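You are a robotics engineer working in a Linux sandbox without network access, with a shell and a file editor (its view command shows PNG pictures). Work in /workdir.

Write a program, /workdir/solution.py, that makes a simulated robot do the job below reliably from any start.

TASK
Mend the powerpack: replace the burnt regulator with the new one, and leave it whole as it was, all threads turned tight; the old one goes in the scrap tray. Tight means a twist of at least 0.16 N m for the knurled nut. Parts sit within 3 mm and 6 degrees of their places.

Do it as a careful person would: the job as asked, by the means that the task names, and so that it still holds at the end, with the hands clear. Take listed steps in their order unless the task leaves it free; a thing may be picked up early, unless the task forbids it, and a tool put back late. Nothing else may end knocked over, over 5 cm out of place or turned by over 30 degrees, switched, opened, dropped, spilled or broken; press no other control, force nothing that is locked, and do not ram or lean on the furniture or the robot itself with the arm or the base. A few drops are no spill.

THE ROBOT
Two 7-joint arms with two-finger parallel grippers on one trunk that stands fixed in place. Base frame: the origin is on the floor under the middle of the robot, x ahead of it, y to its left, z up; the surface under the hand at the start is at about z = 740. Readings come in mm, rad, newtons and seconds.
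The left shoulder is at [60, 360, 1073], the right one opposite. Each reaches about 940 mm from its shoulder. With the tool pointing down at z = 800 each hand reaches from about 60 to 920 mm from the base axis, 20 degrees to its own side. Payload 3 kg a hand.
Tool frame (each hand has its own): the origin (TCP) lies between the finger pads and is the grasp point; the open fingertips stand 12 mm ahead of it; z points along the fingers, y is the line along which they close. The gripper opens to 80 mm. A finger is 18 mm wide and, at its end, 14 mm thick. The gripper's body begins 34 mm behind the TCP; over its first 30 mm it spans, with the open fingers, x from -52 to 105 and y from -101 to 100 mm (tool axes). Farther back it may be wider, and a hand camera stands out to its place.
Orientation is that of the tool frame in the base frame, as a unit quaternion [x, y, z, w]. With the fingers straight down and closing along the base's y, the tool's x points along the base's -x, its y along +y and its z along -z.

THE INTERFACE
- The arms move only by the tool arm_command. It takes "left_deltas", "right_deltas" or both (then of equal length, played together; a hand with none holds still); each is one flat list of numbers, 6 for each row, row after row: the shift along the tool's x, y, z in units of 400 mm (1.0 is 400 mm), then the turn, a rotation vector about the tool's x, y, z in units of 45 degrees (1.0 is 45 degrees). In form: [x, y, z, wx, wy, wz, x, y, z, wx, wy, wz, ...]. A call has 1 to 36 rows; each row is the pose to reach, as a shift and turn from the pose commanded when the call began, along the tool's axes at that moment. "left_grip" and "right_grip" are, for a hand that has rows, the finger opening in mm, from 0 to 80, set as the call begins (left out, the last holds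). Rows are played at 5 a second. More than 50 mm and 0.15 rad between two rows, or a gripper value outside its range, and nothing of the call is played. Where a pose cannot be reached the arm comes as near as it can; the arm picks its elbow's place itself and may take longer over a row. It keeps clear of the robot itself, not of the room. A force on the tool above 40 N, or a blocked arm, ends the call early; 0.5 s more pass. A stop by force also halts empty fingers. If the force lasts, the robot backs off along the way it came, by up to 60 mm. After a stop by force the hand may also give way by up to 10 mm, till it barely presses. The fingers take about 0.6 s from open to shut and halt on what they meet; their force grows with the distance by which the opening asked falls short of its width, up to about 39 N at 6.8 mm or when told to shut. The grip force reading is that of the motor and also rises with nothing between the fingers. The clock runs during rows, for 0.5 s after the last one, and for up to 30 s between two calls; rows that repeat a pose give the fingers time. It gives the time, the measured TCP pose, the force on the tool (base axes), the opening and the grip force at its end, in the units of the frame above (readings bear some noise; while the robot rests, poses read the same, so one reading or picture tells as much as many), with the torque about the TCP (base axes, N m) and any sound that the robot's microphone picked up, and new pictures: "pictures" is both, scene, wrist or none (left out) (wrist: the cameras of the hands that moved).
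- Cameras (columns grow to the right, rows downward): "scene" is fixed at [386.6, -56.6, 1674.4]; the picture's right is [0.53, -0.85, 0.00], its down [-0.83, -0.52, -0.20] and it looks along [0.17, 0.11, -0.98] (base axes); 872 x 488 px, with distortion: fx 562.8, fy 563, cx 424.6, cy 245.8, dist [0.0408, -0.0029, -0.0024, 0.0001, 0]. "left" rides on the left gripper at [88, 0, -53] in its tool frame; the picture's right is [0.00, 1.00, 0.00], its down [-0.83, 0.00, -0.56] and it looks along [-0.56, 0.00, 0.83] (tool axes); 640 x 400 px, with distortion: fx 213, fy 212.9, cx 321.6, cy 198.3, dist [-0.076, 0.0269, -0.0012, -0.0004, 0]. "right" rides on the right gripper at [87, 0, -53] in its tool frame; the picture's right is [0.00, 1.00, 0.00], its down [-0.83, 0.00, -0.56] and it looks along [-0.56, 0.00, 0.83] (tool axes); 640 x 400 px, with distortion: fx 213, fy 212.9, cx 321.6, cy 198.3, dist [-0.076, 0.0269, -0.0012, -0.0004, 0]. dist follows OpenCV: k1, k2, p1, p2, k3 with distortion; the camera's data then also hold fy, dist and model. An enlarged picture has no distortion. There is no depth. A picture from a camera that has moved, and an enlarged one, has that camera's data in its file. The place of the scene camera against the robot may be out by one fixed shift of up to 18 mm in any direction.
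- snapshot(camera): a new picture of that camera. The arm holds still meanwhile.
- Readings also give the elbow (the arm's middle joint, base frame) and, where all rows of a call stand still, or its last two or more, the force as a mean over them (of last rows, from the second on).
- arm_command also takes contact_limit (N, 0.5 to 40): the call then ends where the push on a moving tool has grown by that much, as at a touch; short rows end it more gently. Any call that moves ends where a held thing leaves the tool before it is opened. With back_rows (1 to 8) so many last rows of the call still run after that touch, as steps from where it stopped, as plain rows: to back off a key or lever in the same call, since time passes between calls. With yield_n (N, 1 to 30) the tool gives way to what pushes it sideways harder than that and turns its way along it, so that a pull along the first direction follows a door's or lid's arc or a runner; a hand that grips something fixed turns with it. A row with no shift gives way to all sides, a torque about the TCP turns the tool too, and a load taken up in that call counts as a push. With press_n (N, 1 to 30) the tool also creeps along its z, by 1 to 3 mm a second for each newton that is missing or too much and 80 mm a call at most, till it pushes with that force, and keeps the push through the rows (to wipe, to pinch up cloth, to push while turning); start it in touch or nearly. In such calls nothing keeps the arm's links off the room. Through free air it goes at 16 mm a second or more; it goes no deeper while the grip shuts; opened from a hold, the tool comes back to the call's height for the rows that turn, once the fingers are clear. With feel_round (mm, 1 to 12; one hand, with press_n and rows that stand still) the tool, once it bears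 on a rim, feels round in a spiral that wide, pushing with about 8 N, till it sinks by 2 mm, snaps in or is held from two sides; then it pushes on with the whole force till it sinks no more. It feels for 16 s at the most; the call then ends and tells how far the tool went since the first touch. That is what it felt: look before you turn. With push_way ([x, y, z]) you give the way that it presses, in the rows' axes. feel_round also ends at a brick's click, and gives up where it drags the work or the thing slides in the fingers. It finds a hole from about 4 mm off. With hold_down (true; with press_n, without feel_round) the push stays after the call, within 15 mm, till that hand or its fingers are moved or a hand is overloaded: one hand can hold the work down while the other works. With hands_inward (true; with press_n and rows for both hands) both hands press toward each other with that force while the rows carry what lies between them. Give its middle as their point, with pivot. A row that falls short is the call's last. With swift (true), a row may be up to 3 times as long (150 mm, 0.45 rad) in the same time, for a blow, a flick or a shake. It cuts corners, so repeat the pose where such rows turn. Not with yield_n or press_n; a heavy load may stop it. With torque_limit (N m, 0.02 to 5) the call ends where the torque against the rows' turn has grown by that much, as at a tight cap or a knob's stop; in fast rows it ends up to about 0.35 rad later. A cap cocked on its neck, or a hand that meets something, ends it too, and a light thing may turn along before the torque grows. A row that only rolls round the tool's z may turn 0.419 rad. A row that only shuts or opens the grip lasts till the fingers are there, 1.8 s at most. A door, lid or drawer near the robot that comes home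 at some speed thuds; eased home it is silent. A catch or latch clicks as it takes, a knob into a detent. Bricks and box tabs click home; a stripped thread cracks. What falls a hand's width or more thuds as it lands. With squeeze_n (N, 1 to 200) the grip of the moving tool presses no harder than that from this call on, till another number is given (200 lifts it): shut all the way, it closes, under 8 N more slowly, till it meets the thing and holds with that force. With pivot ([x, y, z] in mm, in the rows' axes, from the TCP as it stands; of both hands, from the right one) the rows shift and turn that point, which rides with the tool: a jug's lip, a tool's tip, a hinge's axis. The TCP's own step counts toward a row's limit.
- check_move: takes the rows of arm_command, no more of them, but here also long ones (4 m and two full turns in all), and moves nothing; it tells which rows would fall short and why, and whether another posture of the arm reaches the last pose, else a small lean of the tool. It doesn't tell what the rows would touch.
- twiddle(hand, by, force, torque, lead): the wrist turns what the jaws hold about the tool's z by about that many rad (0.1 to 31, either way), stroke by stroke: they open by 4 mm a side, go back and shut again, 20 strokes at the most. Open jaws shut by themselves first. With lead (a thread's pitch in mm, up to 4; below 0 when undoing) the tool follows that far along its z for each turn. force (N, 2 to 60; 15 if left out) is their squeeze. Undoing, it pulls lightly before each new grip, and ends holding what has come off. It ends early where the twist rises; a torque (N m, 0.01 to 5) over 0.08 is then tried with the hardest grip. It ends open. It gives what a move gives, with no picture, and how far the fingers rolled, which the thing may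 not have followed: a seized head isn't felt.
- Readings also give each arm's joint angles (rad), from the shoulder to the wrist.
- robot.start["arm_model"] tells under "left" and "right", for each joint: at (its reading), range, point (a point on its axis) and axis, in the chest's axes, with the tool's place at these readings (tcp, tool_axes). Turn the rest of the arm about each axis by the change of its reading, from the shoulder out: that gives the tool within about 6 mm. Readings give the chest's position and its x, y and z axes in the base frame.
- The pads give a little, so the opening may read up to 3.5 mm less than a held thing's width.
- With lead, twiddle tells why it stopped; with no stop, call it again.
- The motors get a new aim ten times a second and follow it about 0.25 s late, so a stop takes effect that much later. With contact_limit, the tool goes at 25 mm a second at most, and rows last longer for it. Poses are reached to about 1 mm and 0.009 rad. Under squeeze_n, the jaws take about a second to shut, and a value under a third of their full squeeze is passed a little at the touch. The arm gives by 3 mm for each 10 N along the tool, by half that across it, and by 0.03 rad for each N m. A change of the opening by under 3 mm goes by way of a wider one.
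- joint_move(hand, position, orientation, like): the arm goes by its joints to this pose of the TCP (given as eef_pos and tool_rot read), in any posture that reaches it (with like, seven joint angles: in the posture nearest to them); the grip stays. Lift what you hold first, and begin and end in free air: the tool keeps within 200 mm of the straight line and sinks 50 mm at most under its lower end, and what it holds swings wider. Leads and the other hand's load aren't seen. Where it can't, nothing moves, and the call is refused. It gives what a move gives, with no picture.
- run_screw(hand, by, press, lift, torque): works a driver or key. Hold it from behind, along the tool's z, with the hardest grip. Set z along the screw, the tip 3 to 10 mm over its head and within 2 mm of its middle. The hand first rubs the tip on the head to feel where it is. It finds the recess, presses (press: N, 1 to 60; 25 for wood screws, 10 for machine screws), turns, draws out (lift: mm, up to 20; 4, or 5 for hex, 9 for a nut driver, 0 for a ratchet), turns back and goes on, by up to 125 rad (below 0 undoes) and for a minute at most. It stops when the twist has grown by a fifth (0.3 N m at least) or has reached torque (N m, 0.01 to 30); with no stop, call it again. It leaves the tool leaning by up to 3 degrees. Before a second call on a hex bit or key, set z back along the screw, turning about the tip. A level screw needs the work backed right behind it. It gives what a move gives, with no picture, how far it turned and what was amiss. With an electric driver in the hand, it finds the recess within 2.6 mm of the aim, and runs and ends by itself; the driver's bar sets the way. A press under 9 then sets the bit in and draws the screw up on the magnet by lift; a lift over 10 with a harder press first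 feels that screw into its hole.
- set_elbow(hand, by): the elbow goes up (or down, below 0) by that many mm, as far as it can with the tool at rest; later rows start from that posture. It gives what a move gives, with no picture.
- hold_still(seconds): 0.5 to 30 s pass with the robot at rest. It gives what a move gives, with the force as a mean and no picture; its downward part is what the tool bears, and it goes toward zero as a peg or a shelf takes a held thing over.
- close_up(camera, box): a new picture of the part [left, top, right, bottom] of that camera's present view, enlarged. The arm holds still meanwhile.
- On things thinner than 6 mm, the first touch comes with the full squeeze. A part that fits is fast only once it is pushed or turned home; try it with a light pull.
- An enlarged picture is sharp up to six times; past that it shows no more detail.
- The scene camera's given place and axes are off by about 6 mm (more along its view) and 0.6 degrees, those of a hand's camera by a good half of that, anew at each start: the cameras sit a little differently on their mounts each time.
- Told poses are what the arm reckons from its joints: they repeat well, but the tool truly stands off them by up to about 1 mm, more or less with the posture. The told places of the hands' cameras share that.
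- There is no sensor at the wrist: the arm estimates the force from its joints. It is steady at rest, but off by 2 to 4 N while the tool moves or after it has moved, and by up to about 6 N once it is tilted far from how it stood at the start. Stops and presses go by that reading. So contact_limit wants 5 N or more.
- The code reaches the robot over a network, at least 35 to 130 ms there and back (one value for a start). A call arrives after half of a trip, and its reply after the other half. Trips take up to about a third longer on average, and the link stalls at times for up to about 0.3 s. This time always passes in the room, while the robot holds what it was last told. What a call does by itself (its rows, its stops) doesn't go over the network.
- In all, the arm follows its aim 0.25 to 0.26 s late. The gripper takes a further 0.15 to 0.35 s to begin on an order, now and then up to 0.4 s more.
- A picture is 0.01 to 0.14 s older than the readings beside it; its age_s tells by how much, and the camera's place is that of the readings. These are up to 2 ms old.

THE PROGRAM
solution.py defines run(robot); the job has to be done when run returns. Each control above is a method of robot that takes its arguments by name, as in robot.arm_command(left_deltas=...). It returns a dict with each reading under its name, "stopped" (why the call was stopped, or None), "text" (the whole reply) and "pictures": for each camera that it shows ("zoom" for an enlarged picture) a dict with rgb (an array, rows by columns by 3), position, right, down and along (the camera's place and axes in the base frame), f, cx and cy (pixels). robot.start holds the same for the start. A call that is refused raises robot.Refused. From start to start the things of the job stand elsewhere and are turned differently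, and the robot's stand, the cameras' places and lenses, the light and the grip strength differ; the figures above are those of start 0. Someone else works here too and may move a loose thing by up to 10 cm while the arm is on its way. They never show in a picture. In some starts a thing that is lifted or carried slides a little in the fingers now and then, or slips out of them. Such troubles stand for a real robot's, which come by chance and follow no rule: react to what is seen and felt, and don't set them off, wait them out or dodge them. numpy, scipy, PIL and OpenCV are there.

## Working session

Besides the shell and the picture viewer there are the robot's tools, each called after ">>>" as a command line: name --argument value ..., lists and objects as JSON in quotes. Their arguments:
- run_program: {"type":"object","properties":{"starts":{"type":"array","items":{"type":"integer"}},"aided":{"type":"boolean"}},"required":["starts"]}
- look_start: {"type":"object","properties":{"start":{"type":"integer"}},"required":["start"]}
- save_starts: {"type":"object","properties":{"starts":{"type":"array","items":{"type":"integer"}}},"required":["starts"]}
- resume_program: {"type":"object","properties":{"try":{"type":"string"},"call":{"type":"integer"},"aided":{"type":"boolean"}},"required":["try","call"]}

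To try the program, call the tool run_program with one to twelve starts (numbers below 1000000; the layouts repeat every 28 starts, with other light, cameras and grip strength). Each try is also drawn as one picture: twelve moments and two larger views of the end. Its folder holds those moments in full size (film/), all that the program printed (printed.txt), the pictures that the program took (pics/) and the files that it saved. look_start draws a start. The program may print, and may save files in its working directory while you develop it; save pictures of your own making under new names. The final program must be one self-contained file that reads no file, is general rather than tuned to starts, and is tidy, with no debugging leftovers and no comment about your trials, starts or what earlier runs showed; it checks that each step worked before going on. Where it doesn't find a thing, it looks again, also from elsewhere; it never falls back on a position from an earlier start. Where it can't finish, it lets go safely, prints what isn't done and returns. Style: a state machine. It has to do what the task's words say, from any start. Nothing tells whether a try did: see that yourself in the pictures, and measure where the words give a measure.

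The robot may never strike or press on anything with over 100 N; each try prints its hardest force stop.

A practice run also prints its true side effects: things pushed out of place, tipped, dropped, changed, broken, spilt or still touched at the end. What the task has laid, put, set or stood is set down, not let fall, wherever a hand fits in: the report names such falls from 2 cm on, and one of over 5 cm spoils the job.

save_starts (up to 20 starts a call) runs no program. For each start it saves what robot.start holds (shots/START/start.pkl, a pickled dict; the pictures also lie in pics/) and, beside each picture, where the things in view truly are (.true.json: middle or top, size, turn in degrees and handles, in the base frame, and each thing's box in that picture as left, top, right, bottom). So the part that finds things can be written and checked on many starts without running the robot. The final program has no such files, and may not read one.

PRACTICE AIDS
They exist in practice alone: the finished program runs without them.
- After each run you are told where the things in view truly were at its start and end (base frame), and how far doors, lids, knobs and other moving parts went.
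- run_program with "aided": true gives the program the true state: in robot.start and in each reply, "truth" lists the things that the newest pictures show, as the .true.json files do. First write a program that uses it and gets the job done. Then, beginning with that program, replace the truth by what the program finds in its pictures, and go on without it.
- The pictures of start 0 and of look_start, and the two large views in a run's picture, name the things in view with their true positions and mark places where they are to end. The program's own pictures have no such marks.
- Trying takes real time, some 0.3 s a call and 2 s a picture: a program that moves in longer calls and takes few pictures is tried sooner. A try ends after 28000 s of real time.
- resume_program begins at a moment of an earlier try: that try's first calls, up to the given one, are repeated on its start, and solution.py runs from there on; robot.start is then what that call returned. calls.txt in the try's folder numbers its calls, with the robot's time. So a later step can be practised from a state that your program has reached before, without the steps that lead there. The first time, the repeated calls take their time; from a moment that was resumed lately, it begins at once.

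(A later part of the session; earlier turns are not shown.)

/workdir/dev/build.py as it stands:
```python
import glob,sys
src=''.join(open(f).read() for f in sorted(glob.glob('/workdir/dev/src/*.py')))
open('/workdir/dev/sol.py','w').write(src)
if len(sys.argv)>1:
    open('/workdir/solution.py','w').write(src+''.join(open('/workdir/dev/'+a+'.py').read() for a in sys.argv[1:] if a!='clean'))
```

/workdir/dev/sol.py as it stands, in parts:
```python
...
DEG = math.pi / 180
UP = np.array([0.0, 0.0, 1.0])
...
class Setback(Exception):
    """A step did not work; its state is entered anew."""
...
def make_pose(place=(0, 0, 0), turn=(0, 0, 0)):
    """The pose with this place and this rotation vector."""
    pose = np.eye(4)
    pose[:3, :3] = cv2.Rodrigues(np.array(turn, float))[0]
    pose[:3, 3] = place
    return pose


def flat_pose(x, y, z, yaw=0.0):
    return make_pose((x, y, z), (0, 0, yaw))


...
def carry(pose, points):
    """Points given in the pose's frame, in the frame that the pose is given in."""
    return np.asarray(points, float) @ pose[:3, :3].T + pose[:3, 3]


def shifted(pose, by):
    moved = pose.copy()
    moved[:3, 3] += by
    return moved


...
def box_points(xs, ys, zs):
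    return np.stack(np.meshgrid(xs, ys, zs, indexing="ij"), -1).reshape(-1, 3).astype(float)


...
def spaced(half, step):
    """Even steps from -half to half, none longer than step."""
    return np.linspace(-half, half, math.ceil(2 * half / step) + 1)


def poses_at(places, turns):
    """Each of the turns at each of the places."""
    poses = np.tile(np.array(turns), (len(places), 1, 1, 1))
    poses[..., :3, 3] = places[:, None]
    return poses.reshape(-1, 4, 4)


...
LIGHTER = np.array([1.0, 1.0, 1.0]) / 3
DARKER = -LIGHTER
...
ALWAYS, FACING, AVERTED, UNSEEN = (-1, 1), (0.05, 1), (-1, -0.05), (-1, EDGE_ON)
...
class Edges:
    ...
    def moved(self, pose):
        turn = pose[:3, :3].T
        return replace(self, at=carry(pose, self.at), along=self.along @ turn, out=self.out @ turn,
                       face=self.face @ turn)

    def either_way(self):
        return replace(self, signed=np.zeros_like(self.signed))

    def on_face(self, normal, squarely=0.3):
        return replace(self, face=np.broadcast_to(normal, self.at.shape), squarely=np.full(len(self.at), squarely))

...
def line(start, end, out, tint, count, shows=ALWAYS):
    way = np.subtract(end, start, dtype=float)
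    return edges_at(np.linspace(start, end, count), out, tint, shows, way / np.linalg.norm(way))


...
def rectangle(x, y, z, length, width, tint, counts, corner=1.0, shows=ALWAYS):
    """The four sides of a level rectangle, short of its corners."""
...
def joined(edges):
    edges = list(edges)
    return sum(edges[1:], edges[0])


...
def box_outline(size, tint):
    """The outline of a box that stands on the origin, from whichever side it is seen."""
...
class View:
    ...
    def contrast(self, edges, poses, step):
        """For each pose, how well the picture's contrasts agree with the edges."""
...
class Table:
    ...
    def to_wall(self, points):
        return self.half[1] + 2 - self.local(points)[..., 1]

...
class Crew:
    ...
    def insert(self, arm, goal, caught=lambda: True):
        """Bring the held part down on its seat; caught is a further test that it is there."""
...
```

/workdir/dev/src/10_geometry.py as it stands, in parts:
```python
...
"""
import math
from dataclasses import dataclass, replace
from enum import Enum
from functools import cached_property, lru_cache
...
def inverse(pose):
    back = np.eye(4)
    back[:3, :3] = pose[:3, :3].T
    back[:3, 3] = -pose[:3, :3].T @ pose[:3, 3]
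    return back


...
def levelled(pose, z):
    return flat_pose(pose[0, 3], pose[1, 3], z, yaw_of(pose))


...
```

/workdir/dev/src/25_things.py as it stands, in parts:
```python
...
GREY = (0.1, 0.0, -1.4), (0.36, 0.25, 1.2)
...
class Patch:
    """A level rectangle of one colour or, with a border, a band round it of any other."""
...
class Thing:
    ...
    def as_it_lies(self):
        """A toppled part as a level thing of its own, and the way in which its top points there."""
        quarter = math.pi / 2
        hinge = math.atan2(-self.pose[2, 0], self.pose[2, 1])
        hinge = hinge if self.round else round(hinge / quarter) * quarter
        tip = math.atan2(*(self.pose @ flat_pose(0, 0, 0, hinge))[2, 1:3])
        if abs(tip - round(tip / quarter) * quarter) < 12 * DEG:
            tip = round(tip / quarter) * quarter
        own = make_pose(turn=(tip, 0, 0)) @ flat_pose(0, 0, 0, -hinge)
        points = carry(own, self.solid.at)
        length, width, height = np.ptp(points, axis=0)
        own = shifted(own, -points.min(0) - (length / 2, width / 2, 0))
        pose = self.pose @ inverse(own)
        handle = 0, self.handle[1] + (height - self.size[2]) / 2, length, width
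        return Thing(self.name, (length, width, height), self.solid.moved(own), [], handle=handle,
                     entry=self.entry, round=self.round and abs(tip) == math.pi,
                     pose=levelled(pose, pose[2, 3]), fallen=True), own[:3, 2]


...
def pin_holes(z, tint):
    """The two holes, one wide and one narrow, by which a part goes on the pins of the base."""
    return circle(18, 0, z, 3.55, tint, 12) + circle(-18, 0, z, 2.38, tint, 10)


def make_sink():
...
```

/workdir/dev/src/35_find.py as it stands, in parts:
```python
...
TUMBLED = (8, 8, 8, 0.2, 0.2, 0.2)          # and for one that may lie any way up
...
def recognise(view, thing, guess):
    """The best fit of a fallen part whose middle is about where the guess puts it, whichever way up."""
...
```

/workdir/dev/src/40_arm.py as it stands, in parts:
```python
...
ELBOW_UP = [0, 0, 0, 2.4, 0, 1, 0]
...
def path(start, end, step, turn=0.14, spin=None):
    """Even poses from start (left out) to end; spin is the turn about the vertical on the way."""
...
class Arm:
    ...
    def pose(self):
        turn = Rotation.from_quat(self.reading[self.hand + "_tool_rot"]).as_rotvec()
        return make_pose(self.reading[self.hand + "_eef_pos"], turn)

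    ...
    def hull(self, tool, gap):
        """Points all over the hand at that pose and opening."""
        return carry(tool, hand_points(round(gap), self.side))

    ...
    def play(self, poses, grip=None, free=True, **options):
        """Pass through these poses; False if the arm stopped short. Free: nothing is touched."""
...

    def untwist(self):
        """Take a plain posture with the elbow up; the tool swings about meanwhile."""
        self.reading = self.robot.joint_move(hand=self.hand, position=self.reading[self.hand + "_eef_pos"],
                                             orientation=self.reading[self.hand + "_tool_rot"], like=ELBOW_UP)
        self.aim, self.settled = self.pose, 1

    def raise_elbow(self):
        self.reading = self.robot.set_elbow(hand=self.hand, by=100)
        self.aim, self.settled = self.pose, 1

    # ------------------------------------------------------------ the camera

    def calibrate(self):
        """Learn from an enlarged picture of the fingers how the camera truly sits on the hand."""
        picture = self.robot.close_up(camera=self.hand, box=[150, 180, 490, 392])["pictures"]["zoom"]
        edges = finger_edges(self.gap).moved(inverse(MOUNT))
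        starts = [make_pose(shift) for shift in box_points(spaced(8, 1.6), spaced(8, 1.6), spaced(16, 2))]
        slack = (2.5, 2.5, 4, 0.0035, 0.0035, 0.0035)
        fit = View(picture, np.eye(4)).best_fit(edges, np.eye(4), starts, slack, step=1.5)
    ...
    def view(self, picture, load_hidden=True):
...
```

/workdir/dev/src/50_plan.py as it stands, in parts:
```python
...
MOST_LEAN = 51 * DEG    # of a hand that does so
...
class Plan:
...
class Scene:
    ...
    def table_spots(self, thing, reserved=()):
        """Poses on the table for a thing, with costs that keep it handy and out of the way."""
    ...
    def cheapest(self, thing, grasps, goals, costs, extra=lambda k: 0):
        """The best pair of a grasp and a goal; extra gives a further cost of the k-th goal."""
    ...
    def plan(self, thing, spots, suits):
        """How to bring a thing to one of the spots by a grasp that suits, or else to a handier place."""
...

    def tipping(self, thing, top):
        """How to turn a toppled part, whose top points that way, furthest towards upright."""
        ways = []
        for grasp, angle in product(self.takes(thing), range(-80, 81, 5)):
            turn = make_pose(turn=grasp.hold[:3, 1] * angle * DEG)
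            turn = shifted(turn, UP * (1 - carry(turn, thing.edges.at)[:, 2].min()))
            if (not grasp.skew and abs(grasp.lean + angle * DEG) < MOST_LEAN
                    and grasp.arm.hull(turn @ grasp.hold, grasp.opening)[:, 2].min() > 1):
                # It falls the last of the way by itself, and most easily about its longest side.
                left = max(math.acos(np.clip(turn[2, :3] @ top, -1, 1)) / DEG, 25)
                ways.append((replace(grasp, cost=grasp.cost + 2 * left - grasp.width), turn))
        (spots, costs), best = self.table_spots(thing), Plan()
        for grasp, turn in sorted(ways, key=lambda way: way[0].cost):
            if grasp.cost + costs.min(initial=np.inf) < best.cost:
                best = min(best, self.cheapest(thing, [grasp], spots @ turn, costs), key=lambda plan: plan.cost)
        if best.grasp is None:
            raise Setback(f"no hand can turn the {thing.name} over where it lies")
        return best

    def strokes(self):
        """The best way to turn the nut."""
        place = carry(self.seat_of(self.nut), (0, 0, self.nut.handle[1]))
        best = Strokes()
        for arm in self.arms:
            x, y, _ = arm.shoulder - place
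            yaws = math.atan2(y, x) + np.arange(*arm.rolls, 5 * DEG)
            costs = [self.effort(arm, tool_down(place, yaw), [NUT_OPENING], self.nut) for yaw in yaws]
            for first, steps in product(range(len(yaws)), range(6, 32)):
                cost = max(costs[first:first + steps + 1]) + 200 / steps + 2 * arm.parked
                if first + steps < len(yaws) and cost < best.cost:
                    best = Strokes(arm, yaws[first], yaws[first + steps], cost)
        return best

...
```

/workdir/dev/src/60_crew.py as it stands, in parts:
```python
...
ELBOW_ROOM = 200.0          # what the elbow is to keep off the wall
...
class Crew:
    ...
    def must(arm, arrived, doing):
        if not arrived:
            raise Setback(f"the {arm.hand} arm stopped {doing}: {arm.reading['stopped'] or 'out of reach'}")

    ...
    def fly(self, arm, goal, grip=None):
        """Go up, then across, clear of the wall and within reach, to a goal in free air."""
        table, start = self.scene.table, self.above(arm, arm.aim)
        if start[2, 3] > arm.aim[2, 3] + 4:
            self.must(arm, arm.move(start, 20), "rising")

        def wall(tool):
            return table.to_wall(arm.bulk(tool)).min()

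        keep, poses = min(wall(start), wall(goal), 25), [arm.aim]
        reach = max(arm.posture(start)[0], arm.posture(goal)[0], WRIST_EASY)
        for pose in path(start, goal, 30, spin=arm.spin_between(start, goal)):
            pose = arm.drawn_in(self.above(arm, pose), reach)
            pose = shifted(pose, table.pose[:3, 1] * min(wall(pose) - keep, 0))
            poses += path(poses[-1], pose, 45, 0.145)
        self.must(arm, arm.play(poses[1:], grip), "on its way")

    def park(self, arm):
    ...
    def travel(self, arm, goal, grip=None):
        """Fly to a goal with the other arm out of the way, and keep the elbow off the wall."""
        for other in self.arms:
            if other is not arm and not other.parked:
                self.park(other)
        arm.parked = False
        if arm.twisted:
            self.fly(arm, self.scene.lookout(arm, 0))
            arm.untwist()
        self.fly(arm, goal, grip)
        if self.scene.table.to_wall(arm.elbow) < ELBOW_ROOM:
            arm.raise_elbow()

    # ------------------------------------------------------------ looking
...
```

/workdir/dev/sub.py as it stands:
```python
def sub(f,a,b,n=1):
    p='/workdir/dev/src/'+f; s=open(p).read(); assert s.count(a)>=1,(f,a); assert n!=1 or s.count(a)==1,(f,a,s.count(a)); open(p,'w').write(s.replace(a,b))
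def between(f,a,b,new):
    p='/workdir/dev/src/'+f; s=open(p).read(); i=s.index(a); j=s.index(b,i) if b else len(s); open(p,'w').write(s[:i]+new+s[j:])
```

```bash
cd /workdir; python3 dev/build.py; python3 dev/rec_test.py hea | head -20
python3 - <<'E'
import sys; sys.path.insert(0,'/workdir/dev')
from sub import *
between('25_things.py','def make_sink():','    patches = [Patch(GREY, (0, 0, 13), (50, 36))','''def make_sink():
    rows = (-18, -12, -6.2, 6.2, 12, 18)
    fins = joined(rectangle(0, y, 22, 51.8, 1.9, LIGHTER, (6, 1), 0.5) for y in rows)
    edges = fins + pin_holes(5.1, DARKER)
    plate = rectangle(0, 0, 0, 52, 38, LIGHTER, (9, 7), 2, FACING) + pin_holes(0, DARKER)
    seams = joined(line((-22, 19 * side, 5), (22, 19 * side, 5), UP, DARKER, 10).on_face((0, side, 0))
                   for side in (-1, 1))
    comb = joined(rectangle(13.5, y, 26, 17, 1.9, LIGHTER, (4, 0), 0.5) for y in rows).on_face(UP, 0.7)
    comb = comb.moved(make_pose(turn=(0, -math.pi / 2, 0)))
    solid = (fins.on_face(UP, 0.45) + pin_holes(5.1, DARKER).on_face(UP, 0.75) + plate.on_face(-UP)
             + comb + comb.moved(flat_pose(0, 0, 0, math.pi))
             + (seams + box_outline((52, 38, 22), LIGHTER)).either_way())
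''')
between('35_find.py','def recognise(view','    best = max(fits, key=lambda fit: fit.merit)','''def recognise(view, thing, guess):
    """The best fit of a fallen part that shows where the guess puts its middle, whichever way up."""
    if thing.round:
        tips = [(tip, 0) for tip in range(0, 181, 30)]
    else:
        tips = [(90, 0), (0, 90), (0, -90), *((over + x, y) for over in (0, 180)
                                              for x, y in ((0, 0), (20, 0), (0, 20), (0, -20)))]
    edges, middle = thing.solid.moved(make_pose(-thing.middle)), carry(guess, thing.middle)
    sight = (view.pose[:3, 3] - middle) / (view.pose[2, 3] - middle[2])
    fits = []
    for tip in tips:
        turns = [Rotation.from_euler("xyz", (*tip, yaw), degrees=True)
                 for yaw in range(0, 360, 20 if thing.round else 8)]
        taller = np.ptp(turns[0].apply(edges.at)[:, 2]) - np.ptp((edges.at @ guess[:3, :3].T)[:, 2])
        places = middle + sight * taller / 2 + box_points(spaced(10, 2.5), spaced(10, 2.5), [0])
        starts = []
        for turn in turns:
            poses = poses_at(places, [make_pose(turn=turn.as_rotvec())])
            scores = view.contrast(edges, poses, 1.7)
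            starts.append((scores.max(), poses[np.argmax(scores)]))
        starts.sort(key=lambda start: -start[0])
        for _, start in starts[:5]:
            fit = view.fit(edges, start, TUMBLED, (3.5, 3, 2.5, 2, 1.5))
            fits.append(view.fit(edges, fit.pose, TUMBLED))
''')
E
python3 dev/build.py;  python3 dev/rec_test.py hea | head -20; python3 dev/ex_test.py 'runs/032_start169/ex_3[25][02].pkl'
```

```text
heat sink upright close 10 / 11 share [0.7  0.77 0.91]
heat sink upright far 7 / 8 share [0.72 0.76 0.82]
heat sink toppled close 15 / 15 share [0.69 0.81 0.89]
heat sink toppled far 4 / 4 share [0.81 0.83 0.88]
9/fall_hea_399 0 d154 rank 4 score 0.56 ray 16 | tilt 176 err [-23.  10.  23.] 37/71 | [(0, 175), (7, 176)] 4.2s
9/fall_hea_402 0 d268 rank 0 score 0.74 ray 3 | tilt 14 err [ 1.  9. 23.] 89/154 | [(23, 14), (22, 93)] 4.3s
heat sink upright close 10 / 11 share [0.7  0.75 0.91]
heat sink upright far 7 / 8 share [0.72 0.76 0.82]
heat sink toppled close 15 / 15 share [0.69 0.81 0.89]
heat sink toppled far 4 / 4 share [0.81 0.83 0.87]
9/fall_hea_399 0 d154 rank 4 score 0.56 ray 16 | tilt 176 err [-23.  10.  23.] 37/71 | [(2, 162), (7, 176)] 4.5s
9/fall_hea_402 0 d268 rank 0 score 0.74 ray 3 | tilt 16 err [ 2. 10. 28.] 88/154 | [(22, 14), (26, 16)] 4.8s
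032_start169/ex_320 heat s ray 3 err 1 tilt 90/90 share 0.90/90 merit 44 1.9s [ 0.12  0.01 -1.55]
032_start169/ex_352 heat s ray 9 err 24 tilt 84/90 share 0.35/52 merit -6 2.0s [ 0.11  0.05 -0.14]
2 pictures
```

```bash
cd /workdir; grep -n "ELBOW\|STOP the arm\|blocked" runs/032_start149/log.txt | cut -c1-260 | head -40
```

```text
224: 291.7 #203   r 16 {'right_grip': 61.0} [569.5 -328.4 852.8] yaw -85 F [1.4 0.8 0.6] Tz 0.12 gap 60.5 0.1 J[-1.0 0.5 0.9 2.3 0.1 0.6 -1.9] E[224 -500 1318] ELBOW 149  
225: 293.2 #204   SET_ELBOW right [569.6 -329.3 852.2] J[-0.5 0.4 0.5 2.3 0.6 0.7 -2.2] E[235 -420 1342]  []
295: 382.5 #266   SET_ELBOW right [744.5 -413.5 853.4] J[-0.2 0.7 0.1 1.7 -0.1 0.8 -0.0] E[321 -398 1265]  []
393: 516.4 #349   r 23 {'right_grip': 61.0} [609.7 -324.9 850.9] yaw -73 F [-0.5 -0.6 0.3] Tz -0.06 gap 61.0 0.1 J[-1.0 0.8 1.0 2.1 -0.5 0.8 -1.6] E[248 -538 1272] ELBOW 110 STOP stopped in row 18 (right hand): the arm was blocked (forearm on something outside
394: 516.4 #349 !!!!! SETBACK the right arm stopped on its way: stopped in row 18 (right hand): the arm was blocked (forearm on something outside); the commanded pose is now the measured one
396: 518.0 #351   r 16 {} [609.9 -325.3 851.1] yaw -74 F [-0.8 -1.1 0.0] Tz -0.12 gap 61.0 0.1 J[-1.0 0.8 1.0 2.1 -0.5 0.8 -1.5] E[248 -538 1273] ELBOW 110 STOP stopped in row 2 (right hand): the arm was blocked; the commanded pose is now the measured ['the ri
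397: 518.0 #351 !!!!! SETBACK the right arm stopped on its way: stopped in row 2 (right hand): the arm was blocked; the commanded pose is now the measured one
440: 579.1 #386   r 23 {'right_grip': 61.0} [610.5 -326.0 851.6] yaw -24 F [-0.9 -0.7 0.9] Tz 0.08 gap 61.0 0.0 J[-0.8 0.8 1.0 1.8 -0.5 1.2 -2.4] E[289 -513 1249] ELBOW 135  ['stops so far: 2']
441: 580.6 #387   r 4 {} [610.8 -327.1 852.0] yaw 3 F [-0.7 -0.6 0.9] Tz 0.00 gap 61.0 0.0 J[-0.7 0.9 0.9 1.7 -0.6 1.5 -2.7] E[313 -492 1233] ELBOW 156  ['stops so far: 2']
442: 582.1 #388   SET_ELBOW right [611.1 -326.0 851.8] J[-0.3 0.7 0.5 1.7 -0.3 1.3 -3.0] E[311 -410 1276]  ['stops so far: 2']
456: 600.9 #399   r 23 {'right_grip': 61.0} [610.6 -327.6 851.7] yaw -24 F [-0.8 -1.6 0.1] Tz 0.08 gap 61.0 0.0 J[-0.8 0.8 1.0 1.9 -0.5 1.2 -2.4] E[288 -513 1250] ELBOW 135  ['stops so far: 2']
457: 602.3 #400   r 4 {} [610.7 -326.9 852.3] yaw 3 F [0.0 -1.7 0.6] Tz 0.03 gap 61.0 0.0 J[-0.7 0.9 0.9 1.7 -0.6 1.5 -2.7] E[312 -491 1234] ELBOW 157  ['stops so far: 2']
458: 603.9 #401   SET_ELBOW right [610.7 -326.6 852.4] J[-0.3 0.7 0.4 1.7 -0.2 1.3 -3.0] E[310 -404 1279]  ['stops so far: 2']
472: 622.4 #412   r 23 {'right_grip': 61.0} [609.8 -327.1 851.7] yaw -24 F [-0.2 -1.2 0.7] Tz 0.05 gap 61.0 0.0 J[-0.8 0.8 0.9 1.9 -0.4 1.2 -2.4] E[289 -500 1259] ELBOW 148  ['stops so far: 2']
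474: 625.6 #414   SET_ELBOW right [610.6 -326.7 852.6] J[-0.1 0.6 0.1 1.7 -0.1 1.3 -3.1] E[308 -366 1285]  ['stops so far: 2']
```

```bash
cd /workdir; python3 - <<'E'
import sys; sys.path.insert(0,'/workdir/dev')
from sub import *
sub('60_crew.py','''        self.must(arm, arm.play(poses[1:], grip), "on its way")
''','''        del poses[0]
        while poses:
            count = self.mind_elbow(arm)
            self.must(arm, arm.play(poses[:count], grip), "on its way")
            poses, grip = poses[count:], None
        self.mind_elbow(arm)

    def mind_elbow(self, arm):
        """Raise an elbow that has swung out towards the wall; gives for how many rows it is safe now."""
        if self.scene.table.to_wall(arm.elbow) < ELBOW_ROOM:
            arm.raise_elbow()
        return max(int(self.scene.table.to_wall(arm.elbow) - ELBOW_ROOM) // 12, 5)
''')
sub('60_crew.py','''        self.fly(arm, goal, grip)
        if self.scene.table.to_wall(arm.elbow) < ELBOW_ROOM:
            arm.raise_elbow()
''','''        self.fly(arm, goal, grip)
''')
sub('60_crew.py','''"""Fly to a goal with the other arm out of the way, and keep the elbow off the wall."""''','''"""Fly to a goal, with the other arm out of the way."""''')
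between('40_arm.py','    def untwist(self):','    # ------------------------------------------------------------ the camera','''    def untwist(self):
        """Take a plain posture with the elbow up, if the arm can; the tool swings about meanwhile."""
        with suppress(self.robot.Refused):
            self.reading = self.robot.joint_move(hand=self.hand, position=self.reading[self.hand + "_eef_pos"],
                                                 orientation=self.reading[self.hand + "_tool_rot"], like=ELBOW_UP)
            self.aim, self.settled = self.pose, 1

    def raise_elbow(self):
        with suppress(self.robot.Refused):
            self.reading = self.robot.set_elbow(hand=self.hand, by=100)
            self.aim, self.settled = self.pose, 1

''')
sub('10_geometry.py','import math\n','import math\nfrom contextlib import suppress\n')
sub('25_things.py','''        pose = self.pose @ inverse(own)
        handle''','''        handle''')
sub('25_things.py','''                     pose=levelled(pose, pose[2, 3]), fallen=True), own[:3, 2]''','''                     pose=self.pose @ inverse(own), fallen=True), own[:3, 2]''')
sub('25_things.py','''"""A toppled part as a level thing of its own, and the way in which its top points there."""''','''"""A toppled part as a thing of its own that stands about level, and where its top points in that."""''')
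E
grep -n "TIP\|TOPPLED\|SETBACK\|=====" runs/032_start170/log.txt | cut -c1-200 | head -70
```

```text
1:   0.0 #0 ===== SURVEY turns 0.00 real 0
10:   0.0 #7 ===== MAKE_ROOM turns 0.00 real 12
12:   0.0 #7 ===== UNDO_NUT turns 0.00 real 12
109: 143.3 #101 TIP knurled nut [22.4 22.4 15.0] right turn 0 lean -20 by 70 left 110 cost 212 [487 -108 750]
132: 181.2 #123 TOPPLED {'name': 'knurled nut', 'centre': [498.0, -113.0, 752.0], 'size': [24.0, 24.0, 15.0], 'yaw': -114.0, 'tilt': 90, 'foot_top_z': [735.0, 769.0]}
198: 240.7 #188 TIP knurled nut [22.6 15.0 22.6] left turn 90 lean -20 by 65 left 25 cost 47 [498 -119 748]
217: 267.7 #206 TOPPLED {'name': 'knurled nut', 'centre': [494.0, -130.0, 747.0], 'size': [24.0, 24.0, 15.0], 'yaw': 112.0, 'tilt': 180, 'foot_top_z': [740.0, 755.0]}
222: 272.3 #210 ===== LIFT_COVER turns 6.00 real 501
244: 302.6 #229 ===== LIFT_SINK turns 6.00 real 552
266: 326.5 #248 TIP heat sink [38.0 52.0 22.0] right turn 180 lean -30 by 80 left 100 cost 171 [624 73 760]
287: 359.2 #268 TOPPLED {'name': 'heat sink', 'centre': [615.0, 84.0, 759.0], 'size': [52.0, 38.0, 22.0], 'yaw': 39.0, 'tilt': 90, 'foot_top_z': [740.0, 778.0]}
293: 367.3 #273 TIP heat sink [52.0 22.0 38.0] right turn 90 lean -10 by 60 left 30 cost 24 [624 73 751]
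312: 393.7 #291 TOPPLED {'name': 'heat sink', 'centre': [610.0, 91.0, 751.0], 'size': [52.0, 38.0, 22.0], 'yaw': 38.0, 'tilt': 180, 'foot_top_z': [740.0, 762.0]}
317: 400.0 #295 TIP new regulator [52.0 34.0 16.0] right turn -90 lean -30 by 80 left 100 cost 175 [544 -96 758]
328: 418.5 #305 !!!!! SETBACK the right arm stopped on its way: stopped in row 18 (right hand): the held thing left the tool; the commanded pose is now the measured one
329: 418.5 #305 ===== SCRAP_OLD turns 6.00 real 756
355: 451.6 #328 ===== FIT_NEW turns 6.00 real 809
362: 459.0 #334 TIP new regulator [52.0 16.0 34.0] right turn -90 lean -20 by 65 left 25 cost 19 [544 -96 748]
377: 489.4 #348 !!!!! SETBACK the right arm stopped lowering the new regulator: stopped in row 9 (right hand): the held thing left the tool; the commanded pose is now the measured one
381: 493.1 #351 ===== FIT_NEW turns 6.00 real 872
388: 501.6 #357 TIP new regulator [34.0 52.0 16.0] left turn 0 lean -10 by 60 left 120 cost 206 [771 197 756]
413: 546.1 #380 TIP new regulator [52.0 34.0 16.0] left turn 90 lean -30 by 80 left 100 cost 173 [771 197 758]
437: 584.9 #402 TIP new regulator [52.0 16.0 34.0] left turn -90 lean -20 by 70 left 20 cost 20 [783 208 749]
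471: 629.5 #432 !!!!! SETBACK the new regulator was not where it had been seen
482: 636.0 #442 ===== FIT_NEW turns 6.00 real 1068
507: 666.4 #464 ===== FIT_SINK turns 6.00 real 1101
510: 670.4 #466 TIP heat sink [38.0 52.0 22.0] right turn 0 lean -30 by 80 left 100 cost 173 [532 -85 760]
534: 711.4 #488 TIP heat sink [52.0 22.0 38.0] left turn 90 lean -10 by 25 left 65 cost 95 [544 -74 746]
577: 780.3 #529 TIP heat sink [52.0 22.0 38.0] left turn 90 lean -10 by 25 left 65 cost 92 [544 -74 746]
619: 842.0 #569 TIP heat sink [52.0 22.0 38.0] left turn 90 lean -10 by 25 left 65 cost 92 [544 -74 746]
661: 904.2 #609 TIP heat sink [52.0 22.0 38.0] left turn 90 lean -10 by 25 left 65 cost 92 [544 -74 746]
703: 966.2 #649 TIP heat sink [52.0 22.0 38.0] left turn 90 lean -10 by 25 left 65 cost 92 [544 -74 746]
722: 992.6 #666 !!!!! SETBACK the heat sink does not come upright
723: 992.6 #666 ===== FIT_SINK turns 6.00 real 1582
747:1029.9 #689 TIP heat sink [52.0 22.0 38.0] left turn 90 lean -10 by 25 left 65 cost 92 [544 -74 746]
789:1092.8 #729 TIP heat sink [52.0 22.0 38.0] left turn 90 lean -10 by 25 left 65 cost 92 [544 -74 746]
831:1152.0 #769 TIP heat sink [52.0 22.0 38.0] left turn 90 lean -10 by 25 left 65 cost 92 [544 -74 746]
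873:1214.9 #809 TIP heat sink [52.0 22.0 38.0] left turn 90 lean -10 by 25 left 65 cost 92 [544 -74 746]
915:1279.1 #849 TIP heat sink [52.0 22.0 38.0] left turn 90 lean -10 by 25 left 65 cost 92 [544 -74 746]
957:1344.9 #889 TIP heat sink [52.0 22.0 38.0] left turn 90 lean -10 by 25 left 65 cost 92 [544 -74 746]
976:1371.2 #906 !!!!! SETBACK the heat sink does not come upright
983:1375.9 #912 ===== FIT_SINK turns 6.00 real 2308
1007:1409.9 #935 TIP heat sink [52.0 22.0 38.0] left turn 90 lean -10 by 25 left 65 cost 92 [544 -74 746]
1016:1423.6 #943 !!!!! SETBACK the left arm stopped lifting the heat sink: stopped in row 5 (left hand): the held thing left the tool; the commanded pose is now the measured one
1023:1427.9 #949 ===== FIT_SINK turns 6.00 real 2425
1047:1461.3 #972 TIP heat sink [52.0 22.0 38.0] left turn 90 lean -10 by 25 left 65 cost 92 [544 -74 746]
1091:1524.5 #1014 TIP heat sink [52.0 22.0 38.0] left turn 90 lean -10 by 25 left 65 cost 92 [544 -74 746]
1133:1586.3 #1054 TIP heat sink [52.0 22.0 38.0] left turn 90 lean -10 by 25 left 65 cost 92 [544 -74 746]
1146:1603.7 #1066 !!!!! SETBACK the left arm stopped lowering the heat sink: stopped in row 8 (left hand): the held thing left the tool; the commanded pose is now the measured one
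1156:1611.9 #1075 ===== FIT_SINK turns 6.00 real 2772
1161:1617.9 #1079 TIP heat sink [38.0 52.0 22.0] left turn 180 lean -30 by 80 left 100 cost 173 [771 197 760]
1186:1661.1 #1102 TIP heat sink [52.0 22.0 38.0] left turn -90 lean -20 by 70 left 20 cost 21 [783 208 751]
1243:1745.1 #1155 ===== FIT_COVER turns 6.00 real 3013
1269:1781.0 #1178 ===== START_NUT turns 6.00 real 3077
1272:1783.2 #1180 TIP knurled nut [22.5 22.5 15.0] right turn 75 lean -20 by 70 left 110 cost 206 [510 -130 752]
1283:1798.9 #1190 !!!!! SETBACK the right arm stopped on its way: stopped in row 7 (right hand): the held thing left the tool; the commanded pose is now the measured one
1284:1798.9 #1190 ===== START_NUT turns 6.00 real 3102
1303:1813.2 #1208 TIP knurled nut [22.5 22.5 15.0] right turn 75 lean -20 by 70 left 110 cost 206 [510 -130 752]
1389:1902.0 #1288 TIP knurled nut [22.6 15.0 22.6] left turn -90 lean -30 by 60 left 30 cost 62 [510 -130 746]
1439:1966.4 #1334 ===== TIGHTEN_NUT turns 5.57 real 3429
1533:2122.8 #1427 ===== PUT_BACK turns 0.00 real 3759
1534:2122.8 #1427 ===== WITHDRAW turns 0.00 real 3759
```

```bash
cd /workdir; python3 - <<'E'
import sys; sys.path.insert(0,'/workdir/dev')
from sub import *
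between('50_plan.py','    def tipping(self','    def strokes(self)','''    def tipping(self, thing, top):
        """How to tip a toppled part, whose top points that way, towards upright; or else to turn it round."""
        takes, ways = self.takes(thing), []
        for grasp, angle in product(takes, np.arange(-80, 81, 5) * DEG):
            turn = make_pose(turn=grasp.hold[:3, 1] * angle)
            turn = shifted(turn, UP * (1 - carry(turn, thing.edges.at)[:, 2].min()))
            # Once past its balance it falls the rest of the way, and most easily about its longest side.
            left = math.acos(np.clip(turn[2, :3] @ top, -1, 1))
            balance = math.atan2(sum(thing.size[:2]) - grasp.width, thing.size[2])
            gains = left < 25 * DEG or (abs(angle) > balance + 4 * DEG and math.cos(left) > top[2] + 0.2)
            if (gains and not grasp.skew and abs(grasp.lean + angle) < MOST_LEAN
                    and grasp.arm.hull(turn @ grasp.hold, grasp.opening)[:, 2].min() > 1):
                ways.append((replace(grasp, cost=grasp.cost + 2 * max(left / DEG, 25) - grasp.width), turn))
        (spots, costs), best = self.table_spots(thing), Plan()
        for grasp, turn in sorted(ways, key=lambda way: way[0].cost):
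            if grasp.cost + costs.min(initial=np.inf) < best.cost:
                best = min(best, self.cheapest(thing, [grasp], spots @ turn, costs), key=lambda plan: plan.cost)
        if best.grasp is None:
            best = self.cheapest(thing, takes, spots, costs + 40 * spots[:, :3, 0] @ thing.pose[:3, 0])
        if best.grasp is None:
            raise Setback(f"no hand can turn the {thing.name} over where it lies")
        return best

''')
E
python3 dev/build.py hook; grep -n "TIP\|TOPPLED\|SETBACK\|=====" runs/032_start143/log.txt | cut -c1-200 | head -50; cat dev/sum.py
```

```text
1:   0.0 #0 ===== SURVEY turns 0.00 real 0
11:   0.0 #8 ===== MAKE_ROOM turns 0.00 real 13
13:   0.0 #8 ===== UNDO_NUT turns 0.00 real 13
103: 133.6 #96 !!!!! SETBACK the right arm stopped lowering the knurled nut: stopped in row 15 (right hand): the held thing left the tool; the commanded pose is now the measured one
107: 137.3 #99 ===== UNDO_NUT turns 6.00 real 231
113: 139.9 #104 TIP knurled nut [22.6 22.6 15.0] right turn 180 lean -20 by 70 left 110 cost 213 [700 -446 750]
134: 175.3 #124 TOPPLED {'name': 'knurled nut', 'centre': [701.0, -433.0, 752.0], 'size': [24.0, 24.0, 15.0], 'yaw': -21.0, 'tilt': 90, 'foot_top_z': [737.0, 767.0]}
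141: 181.5 #130 TIP knurled nut [22.5 15.0 22.5] right turn 90 lean -20 by 65 left 25 cost 45 [700 -430 748]
160: 212.3 #148 TOPPLED {'name': 'knurled nut', 'centre': [703.0, -446.0, 747.0], 'size': [24.0, 24.0, 15.0], 'yaw': 175.0, 'tilt': 180, 'foot_top_z': [740.0, 755.0]}
174: 225.8 #161 ===== LIFT_COVER turns 6.00 real 388
184: 238.2 #169 !!!!! SETBACK the right arm stopped lifting the cover: stopped in row 3 (right hand): the held thing left the tool; the commanded pose is now the measured one
185: 238.2 #169 ===== LIFT_COVER turns 6.00 real 406
212: 271.5 #193 ===== LIFT_SINK turns 6.00 real 469
234: 296.9 #212 TIP heat sink [52.0 38.0 22.0] right turn 180 lean -20 by 70 left 110 cost 200 [781 -383 765]
254: 328.0 #231 TOPPLED {'name': 'heat sink', 'centre': [779.0, -375.0, 766.0], 'size': [52.0, 38.0, 22.0], 'yaw': 98.0, 'tilt': 90, 'foot_top_z': [740.0, 792.0]}
300: 394.2 #276 !!!!! SETBACK the heat sink is nowhere to be seen
301: 394.2 #276 TIP new regulator [34.0 52.0 16.0] right turn 90 lean -30 by 80 left 100 cost 190 [348 -429 767]
323: 448.6 #297 TOPPLED {'name': 'new regulator', 'centre': [361.0, -430.0, 766.0], 'size': [52.0, 34.0, 16.0], 'yaw': 175.0, 'tilt': 90, 'foot_top_z': [740.0, 792.0]}
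333: 459.3 #306 TIP new regulator [34.0 16.0 52.0] right turn 90 lean 0 by 50 left 40 cost 63 [348 -461 747]
352: 484.7 #324 TOPPLED {'name': 'new regulator', 'centre': [361.0, -462.0, 748.0], 'size': [52.0, 34.0, 16.0], 'yaw': 173.0, 'tilt': 180, 'foot_top_z': [740.0, 756.0]}
357: 489.2 #328 ===== SCRAP_OLD turns 6.00 real 875
368: 501.9 #337 !!!!! SETBACK the right arm stopped lifting the burnt regulator: stopped in row 3 (right hand): the held thing left the tool; the commanded pose is now the measured one
369: 501.9 #337 ===== SCRAP_OLD turns 6.00 real 893
409: 547.1 #374 ===== FIT_NEW turns 6.00 real 981
412: 549.4 #376 TIP new regulator [52.0 34.0 16.0] right turn -90 lean -30 by 80 left 100 cost 169 [348 -413 758]
435: 585.2 #397 TIP new regulator [52.0 16.0 34.0] right turn -90 lean 0 by 50 left 40 cost 46 [348 -413 747]
483: 648.0 #441 ===== FIT_SINK turns 6.00 real 1106
532: 733.3 #489 TIP heat sink [52.0 22.0 38.0] right turn -90 lean -20 by 70 left 20 cost 16 [765 -367 751]
535: 738.9 #491 !!!!! SETBACK the heat sink was not where it had been seen
536: 738.9 #491 ===== FIT_SINK turns 6.00 real 1248
585: 829.7 #539 TIP heat sink [38.0 22.0 52.0] right turn -90 lean -20 by 70 left 20 cost 31 [781 -351 751]
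678: 988.6 #628 ===== FIT_COVER turns 6.00 real 1640
702:1017.1 #649 ===== START_NUT turns 6.00 real 1671
705:1019.8 #651 TIP knurled nut [22.6 22.6 15.0] right turn -75 lean -20 by 70 left 110 cost 206 [700 -446 752]
772:1106.2 #716 TIP knurled nut [22.6 15.0 22.6] right turn -90 lean -30 by 60 left 30 cost 60 [700 -446 746]
823:1175.7 #763 ===== TIGHTEN_NUT turns 5.57 real 1929
917:1335.8 #856 ===== PUT_BACK turns 0.00 real 2197
918:1335.8 #856 ===== WITHDRAW turns 0.00 real 2197
import sys,glob,re
for d in sys.argv[1:]:
    try: L=open(d+'/log.txt').read().split('\n')
    except FileNotFoundError: print(d,'no log'); continue
    print('###',d.split('/')[-1],L[-2][:60]); st=''; el=999; sh={}
    for l in L:
        if '=====' in l: st=l.split()[3]
        m=re.search(r'ELBOW (-?\d+)',l)
        if m: el=min(el,int(m.group(1)))
        show=False
        if any(k in l for k in('SETBACK','TRUTH','REFUSED','Traceback','Error','leant','JOINT_MOVE','crack')): show=True
        if 'roomier [' in l or 'RELAY' in l or ('calibrate' in l and 'True share 1.00' not in l and 'True share 0.9' not in l): show=True
        if 'STOP' in l and "'contact_limit': 6" not in l and "'contact_limit': 9" not in l and not(" 12 {'contact_limit': 10" in l) and 'torque grew' not in l: show=True
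        m=re.search(r'lower (.*) height (-?[\d.]+)',l)
        if m and abs(float(m.group(2)))>1.2 and not(m.group(1)=='knurled nut' and 5.3<float(m.group(2))<6.9): show=True
        m=re.search(r'(glance|load) .* share ([\d.]+)/(\d+)',l)
        if m and (float(m.group(2))<0.65 or int(m.group(3))<25): show=True
        m=re.search(r'(glance|load) .*ERR \[(\S+) (\S+) (\S+)\] yaw (\S+) tilt (\S+)/',l)
        if m and float(m.group(6))<1.5 and (max(abs(float(m.group(2))),abs(float(m.group(3))))>2.6 or abs(float(m.group(4)))>2.2 or abs(float(m.group(5)))>1.5): show=True
        m=re.search(r'load .* step \[(\S+) (\S+) (\S+)\] \[\S+ (\S+)',l)
        if m and 'glance' not in l and (abs(float(m.group(3)))>6 or abs(float(m.group(4)))>6): show=True
        if show and ('SURVEY' in st or 'scrap tray' in l) and 'glance' in l and 'NONE' not in l: show=False
        if show: print('  ',st[:10],re.sub(r"'(left|right)_grip'","g",' '.join(l.split()[1:])).replace("'contact_limit'","cl").replace('stopped in row','row')[:210])
    print('   elbow',el,'set_elbow',sum('SET_ELBOW' in l for l in L))
```

>>> run_program --starts '[205,233,199,209,216,200,204,212,223,220,197,218]' --aided true

```text
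start 205: the program ran to its end; ended at 518 s after 387 calls; force stops 0; side effects: none; picture: runs/033_start205/film.png
truly, at the start (base frame, mm): powerpack base middle [483.0, -460.0, 776.0], turned 139.0 degrees; new regulator middle [402.0, -331.0, 748.0], turned -24.0 degrees; powerpack cover middle [483.0, -460.0, 785.0], turned 139.0 degrees; knurled nut middle [494.0, -469.0, 812.0], turned 139.0 degrees; scrap top [745.0, -420.0, 744.0], turned 180.0 degrees
truly, at the end (base frame, mm): powerpack base middle [481.0, -459.0, 776.0], turned 139.0 degrees; new regulator middle [447.0, -429.0, 769.0], turned 139.0 degrees; powerpack cover middle [481.0, -459.0, 785.0], turned 139.0 degrees; knurled nut middle [492.0, -468.0, 812.0], turned 126.0 degrees; burnt regulator middle [743.0, -420.0, 752.0], turned -180.0 degrees; scrap top [745.0, -420.0, 744.0], turned 180.0 degrees
The powerpack is mended.

start 233: the program ran to its end; ended at 521 s after 386 calls; force stops 0; side effects: none; picture: runs/033_start233/film.png
truly, at the start (base frame, mm): powerpack base middle [483.0, -459.0, 776.0], turned 139.0 degrees; new regulator middle [402.0, -331.0, 748.0], turned -24.0 degrees; powerpack cover middle [483.0, -459.0, 785.0], turned 139.0 degrees; knurled nut middle [494.0, -469.0, 812.0], turned 139.0 degrees; scrap top [745.0, -420.0, 744.0], turned 180.0 degrees
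truly, at the end (base frame, mm): powerpack base middle [482.0, -459.0, 776.0], turned 139.0 degrees; new regulator middle [448.0, -429.0, 769.0], turned 139.0 degrees; powerpack cover middle [482.0, -459.0, 785.0], turned 138.0 degrees; knurled nut middle [493.0, -468.0, 812.0], turned 111.0 degrees; burnt regulator middle [744.0, -420.0, 752.0], turned -180.0 degrees; scrap top [745.0, -420.0, 744.0], turned -180.0 degrees
The powerpack is mended.

start 199: the program ran to its end; ended at 573 s after 448 calls; force stops 0; side effects: none; picture: runs/033_start199/film.png
truly, at the start (base frame, mm): powerpack base middle [521.0, -556.0, 776.0], turned -171.0 degrees; new regulator middle [329.0, -490.0, 748.0], turned 130.0 degrees; powerpack cover middle [521.0, -556.0, 785.0], turned -171.0 degrees; knurled nut middle [535.0, -554.0, 812.0], turned -171.0 degrees; scrap top [527.0, -393.0, 744.0], turned -33.0 degrees; scrap tray middle [527.0, -393.0, 752.0], turned -33.0 degrees
truly, at the end (base frame, mm): powerpack base middle [522.0, -556.0, 776.0], turned -171.0 degrees; new regulator middle [477.0, -562.0, 769.0], turned -172.0 degrees; powerpack cover middle [522.0, -555.0, 785.0], turned -171.0 degrees; knurled nut middle [536.0, -553.0, 812.0], turned 155.0 degrees; burnt regulator middle [527.0, -392.0, 752.0], turned 147.0 degrees; scrap top [527.0, -393.0, 744.0], turned -33.0 degrees
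Setback while trying to seat the heat sink: the heat sink was not where it had been seen.
Setback while trying to seat the heat sink: the heat sink does not go on its seat.
The powerpack is mended.

start 209: the program ran to its end; ended at 519 s after 354 calls; force stops 0; side effects: none; picture: runs/033_start209/film.png
truly, at the start (base frame, mm): powerpack base middle [629.0, -96.0, 776.0], turned -95.0 degrees; new regulator middle [475.0, 10.0, 748.0], turned 175.0 degrees; powerpack cover middle [629.0, -96.0, 785.0], turned -95.0 degrees; knurled nut middle [630.0, -82.0, 812.0], turned -95.0 degrees; scrap top [737.0, 113.0, 744.0], turned -3.0 degrees; scrap tray middle [737.0, 113.0, 752.0], turned -3.0 degrees
truly, at the end (base frame, mm): powerpack base middle [629.0, -96.0, 776.0], turned -94.0 degrees; powerpack cover middle [629.0, -96.0, 785.0], turned -94.0 degrees; knurled nut middle [630.0, -82.0, 812.0], turned -170.0 degrees; burnt regulator middle [736.0, 114.0, 752.0], turned -3.0 degrees; scrap top [737.0, 113.0, 744.0], turned -3.0 degrees
Setback while trying to seat the cover: the cover was not where it had been seen.
The powerpack is mended.

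start 216: the program ran to its end; ended at 569 s after 414 calls; force stops 0; side effects: none; picture: runs/033_start216/film.png
truly, at the start (base frame, mm): powerpack base middle [667.0, -27.0, 776.0], turned -98.0 degrees; new regulator middle [539.0, -159.0, 748.0], turned -167.0 degrees; powerpack cover middle [667.0, -27.0, 785.0], turned -98.0 degrees; knurled nut middle [669.0, -13.0, 812.0], turned -98.0 degrees; scrap top [551.0, 80.0, 744.0], turned 44.0 degrees; scrap tray middle [551.0, 80.0, 752.0], turned 44.0 degrees
truly, at the end (base frame, mm): powerpack base middle [666.0, -26.0, 776.0], turned -99.0 degrees; new regulator middle [659.0, -72.0, 769.0], turned -99.0 degrees; powerpack cover middle [667.0, -27.0, 785.0], turned -99.0 degrees; knurled nut middle [668.0, -13.0, 812.0], turned -22.0 degrees; burnt regulator middle [537.0, 69.0, 752.0], turned -46.0 degrees; scrap top [551.0, 80.0, 744.0], turned 44.0 degrees
The powerpack is mended.

start 200: the program ran to its end; ended at 586 s after 423 calls; force stops 0; side effects: none; picture: runs/033_start200/film.png
truly, at the start (base frame, mm): powerpack base middle [697.0, -63.0, 776.0], turned -93.0 degrees; new regulator middle [538.0, -124.0, 748.0], turned 80.0 degrees; powerpack cover middle [697.0, -63.0, 785.0], turned -93.0 degrees; knurled nut middle [697.0, -49.0, 812.0], turned -93.0 degrees; scrap top [626.0, 108.0, 744.0], turned 30.0 degrees; scrap tray middle [626.0, 108.0, 752.0], turned 30.0 degrees
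truly, at the end (base frame, mm): powerpack base middle [697.0, -62.0, 776.0], turned -94.0 degrees; new regulator middle [695.0, -108.0, 769.0], turned -94.0 degrees; powerpack cover middle [697.0, -63.0, 785.0], turned -94.0 degrees; knurled nut middle [698.0, -48.0, 812.0], turned -157.0 degrees; burnt regulator middle [610.0, 101.0, 752.0], turned -61.0 degrees; scrap top [626.0, 108.0, 744.0], turned 30.0 degrees
The powerpack is mended.

start 204: the program ran to its end; ended at 558 s after 392 calls; force stops 0; side effects: none; picture: runs/033_start204/film.png
truly, at the start (base frame, mm): powerpack base middle [624.0, -116.0, 776.0], turned -130.0 degrees; new regulator middle [440.0, -28.0, 748.0], turned 142.0 degrees; powerpack cover middle [624.0, -116.0, 785.0], turned -130.0 degrees; knurled nut middle [633.0, -105.0, 812.0], turned -130.0 degrees; scrap top [564.0, 56.0, 744.0], turned -44.0 degrees; scrap tray middle [564.0, 56.0, 752.0], turned -44.0 degrees
truly, at the end (base frame, mm): powerpack base middle [624.0, -116.0, 776.0], turned -130.0 degrees; new regulator middle [595.0, -151.0, 769.0], turned -130.0 degrees; powerpack cover middle [624.0, -116.0, 785.0], turned -130.0 degrees; knurled nut middle [633.0, -105.0, 812.0], turned -168.0 degrees; burnt regulator middle [562.0, 57.0, 752.0], turned 136.0 degrees; scrap top [564.0, 56.0, 744.0], turned -44.0 degrees
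The powerpack is mended.

start 212: the program ran to its end; ended at 656 s after 457 calls; force stops 0; side effects: none; picture: runs/033_start212/film.png
truly, at the start (base frame, mm): powerpack base middle [752.0, -119.0, 776.0], turned -148.0 degrees; new regulator middle [662.0, 55.0, 748.0], turned 88.0 degrees; powerpack cover middle [752.0, -119.0, 785.0], turned -148.0 degrees; knurled nut middle [764.0, -111.0, 812.0], turned -148.0 degrees; scrap top [824.0, 159.0, 744.0], turned -135.0 degrees; scrap tray middle [824.0, 159.0, 752.0], turned -135.0 degrees
truly, at the end (base frame, mm): powerpack base middle [750.0, -118.0, 776.0], turned -149.0 degrees; new regulator middle [711.0, -141.0, 769.0], turned -149.0 degrees; powerpack cover middle [751.0, -118.0, 785.0], turned -149.0 degrees; knurled nut middle [762.0, -110.0, 812.0], turned -72.0 degrees; burnt regulator middle [809.0, 146.0, 752.0], turned 135.0 degrees; scrap top [824.0, 159.0, 744.0], turned -135.0 degrees
Setback while trying to seat the heat sink: the right arm stopped on its way: stopped in row 9 (right hand): the held thing left the tool; the commanded pose is now the measured one.
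The powerpack is mended.

start 223: the program ran to its end; ended at 705 s after 529 calls; force stops 0; side effects: none; picture: runs/033_start223/film.png
truly, at the start (base frame, mm): powerpack base middle [786.0, -70.0, 776.0], turned -151.0 degrees; new regulator middle [579.0, 35.0, 748.0], turned -163.0 degrees; powerpack cover middle [786.0, -70.0, 785.0], turned -151.0 degrees; knurled nut middle [798.0, -63.0, 812.0], turned -151.0 degrees; scrap top [824.0, 159.0, 744.0], turned -135.0 degrees
truly, at the end (base frame, mm): powerpack base middle [784.0, -68.0, 776.0], turned -151.0 degrees; powerpack cover middle [785.0, -67.0, 785.0], turned -151.0 degrees; knurled nut middle [796.0, -61.0, 812.0], turned -11.0 degrees; burnt regulator middle [814.0, 142.0, 752.0], turned -45.0 degrees; scrap top [824.0, 159.0, 744.0], turned -135.0 degrees
Setback while trying to put the burnt regulator in the scrap tray: the left arm stopped on its way: stopped in row 9 (left hand): the held thing left the tool; the commanded pose is now the measured one.
Setback while trying to put the burnt regulator in the scrap tray: the burnt regulator was not where it had been seen.
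Setback while trying to put the burnt regulator in the scrap tray: the burnt regulator was not where it had been seen.
Setback while trying to put the burnt regulator in the scrap tray: the burnt regulator was not where it had been seen.
The powerpack is mended.

start 220: the program ran to its end; ended at 549 s after 407 calls; force stops 0; side effects: none; picture: runs/033_start220/film.png
truly, at the start (base frame, mm): powerpack base middle [661.0, -102.0, 776.0], turned -143.0 degrees; new regulator middle [594.0, 120.0, 748.0], turned -56.0 degrees; powerpack cover middle [661.0, -102.0, 785.0], turned -143.0 degrees; knurled nut middle [672.0, -93.0, 812.0], turned -143.0 degrees; scrap top [767.0, 67.0, 744.0], turned -73.0 degrees; scrap tray middle [767.0, 67.0, 752.0], turned -73.0 degrees
truly, at the end (base frame, mm): powerpack base middle [661.0, -102.0, 776.0], turned -143.0 degrees; new regulator middle [625.0, -130.0, 769.0], turned -143.0 degrees; powerpack cover middle [661.0, -102.0, 785.0], turned -143.0 degrees; knurled nut middle [672.0, -93.0, 812.0], turned -158.0 degrees; burnt regulator middle [760.0, 84.0, 752.0], turned -163.0 degrees; scrap top [767.0, 67.0, 744.0], turned -73.0 degrees
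The powerpack is mended.

start 197: the program ran to its end; ended at 530 s after 414 calls; force stops 0; side effects: none; picture: runs/033_start197/film.png
truly, at the start (base frame, mm): powerpack base middle [638.0, -39.0, 776.0], turned -177.0 degrees; new regulator middle [394.0, 18.0, 748.0], turned -143.0 degrees; powerpack cover middle [638.0, -39.0, 785.0], turned -177.0 degrees; knurled nut middle [652.0, -38.0, 812.0], turned -177.0 degrees; scrap top [503.0, 106.0, 744.0], turned -131.0 degrees; scrap tray middle [503.0, 106.0, 752.0], turned -131.0 degrees
truly, at the end (base frame, mm): powerpack base middle [638.0, -39.0, 776.0], turned -177.0 degrees; new regulator middle [593.0, -42.0, 769.0], turned -177.0 degrees; heat sink middle [593.0, -41.0, 788.0], turned -177.0 degrees; powerpack cover middle [639.0, -40.0, 785.0], turned -177.0 degrees; knurled nut middle [652.0, -38.0, 812.0], turned -168.0 degrees; burnt regulator middle [502.0, 104.0, 752.0], turned -131.0 degrees; scrap top [503.0, 106.0, 744.0], turned -131.0 degrees
Setback while trying to seat the cover: the cover was not where it had been seen.
The powerpack is mended.

start 218: the program ran to its end; ended at 503 s after 349 calls; force stops 0; side effects: none; picture: runs/033_start218/film.png
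truly, at the start (base frame, mm): powerpack base middle [625.0, -77.0, 776.0], turned -99.0 degrees; new regulator middle [625.0, -261.0, 748.0], turned 144.0 degrees; powerpack cover middle [625.0, -77.0, 785.0], turned -99.0 degrees; knurled nut middle [627.0, -63.0, 812.0], turned -99.0 degrees; scrap top [764.0, 83.0, 744.0], turned -120.0 degrees; scrap tray middle [764.0, 83.0, 752.0], turned -120.0 degrees
truly, at the end (base frame, mm): powerpack base middle [625.0, -77.0, 776.0], turned -99.0 degrees; new regulator middle [618.0, -122.0, 769.0], turned -99.0 degrees; powerpack cover middle [625.0, -77.0, 785.0], turned -99.0 degrees; knurled nut middle [627.0, -63.0, 812.0], turned -146.0 degrees; burnt regulator middle [755.0, 69.0, 752.0], turned -30.0 degrees; scrap top [764.0, 83.0, 744.0], turned -120.0 degrees
The powerpack is mended.
```

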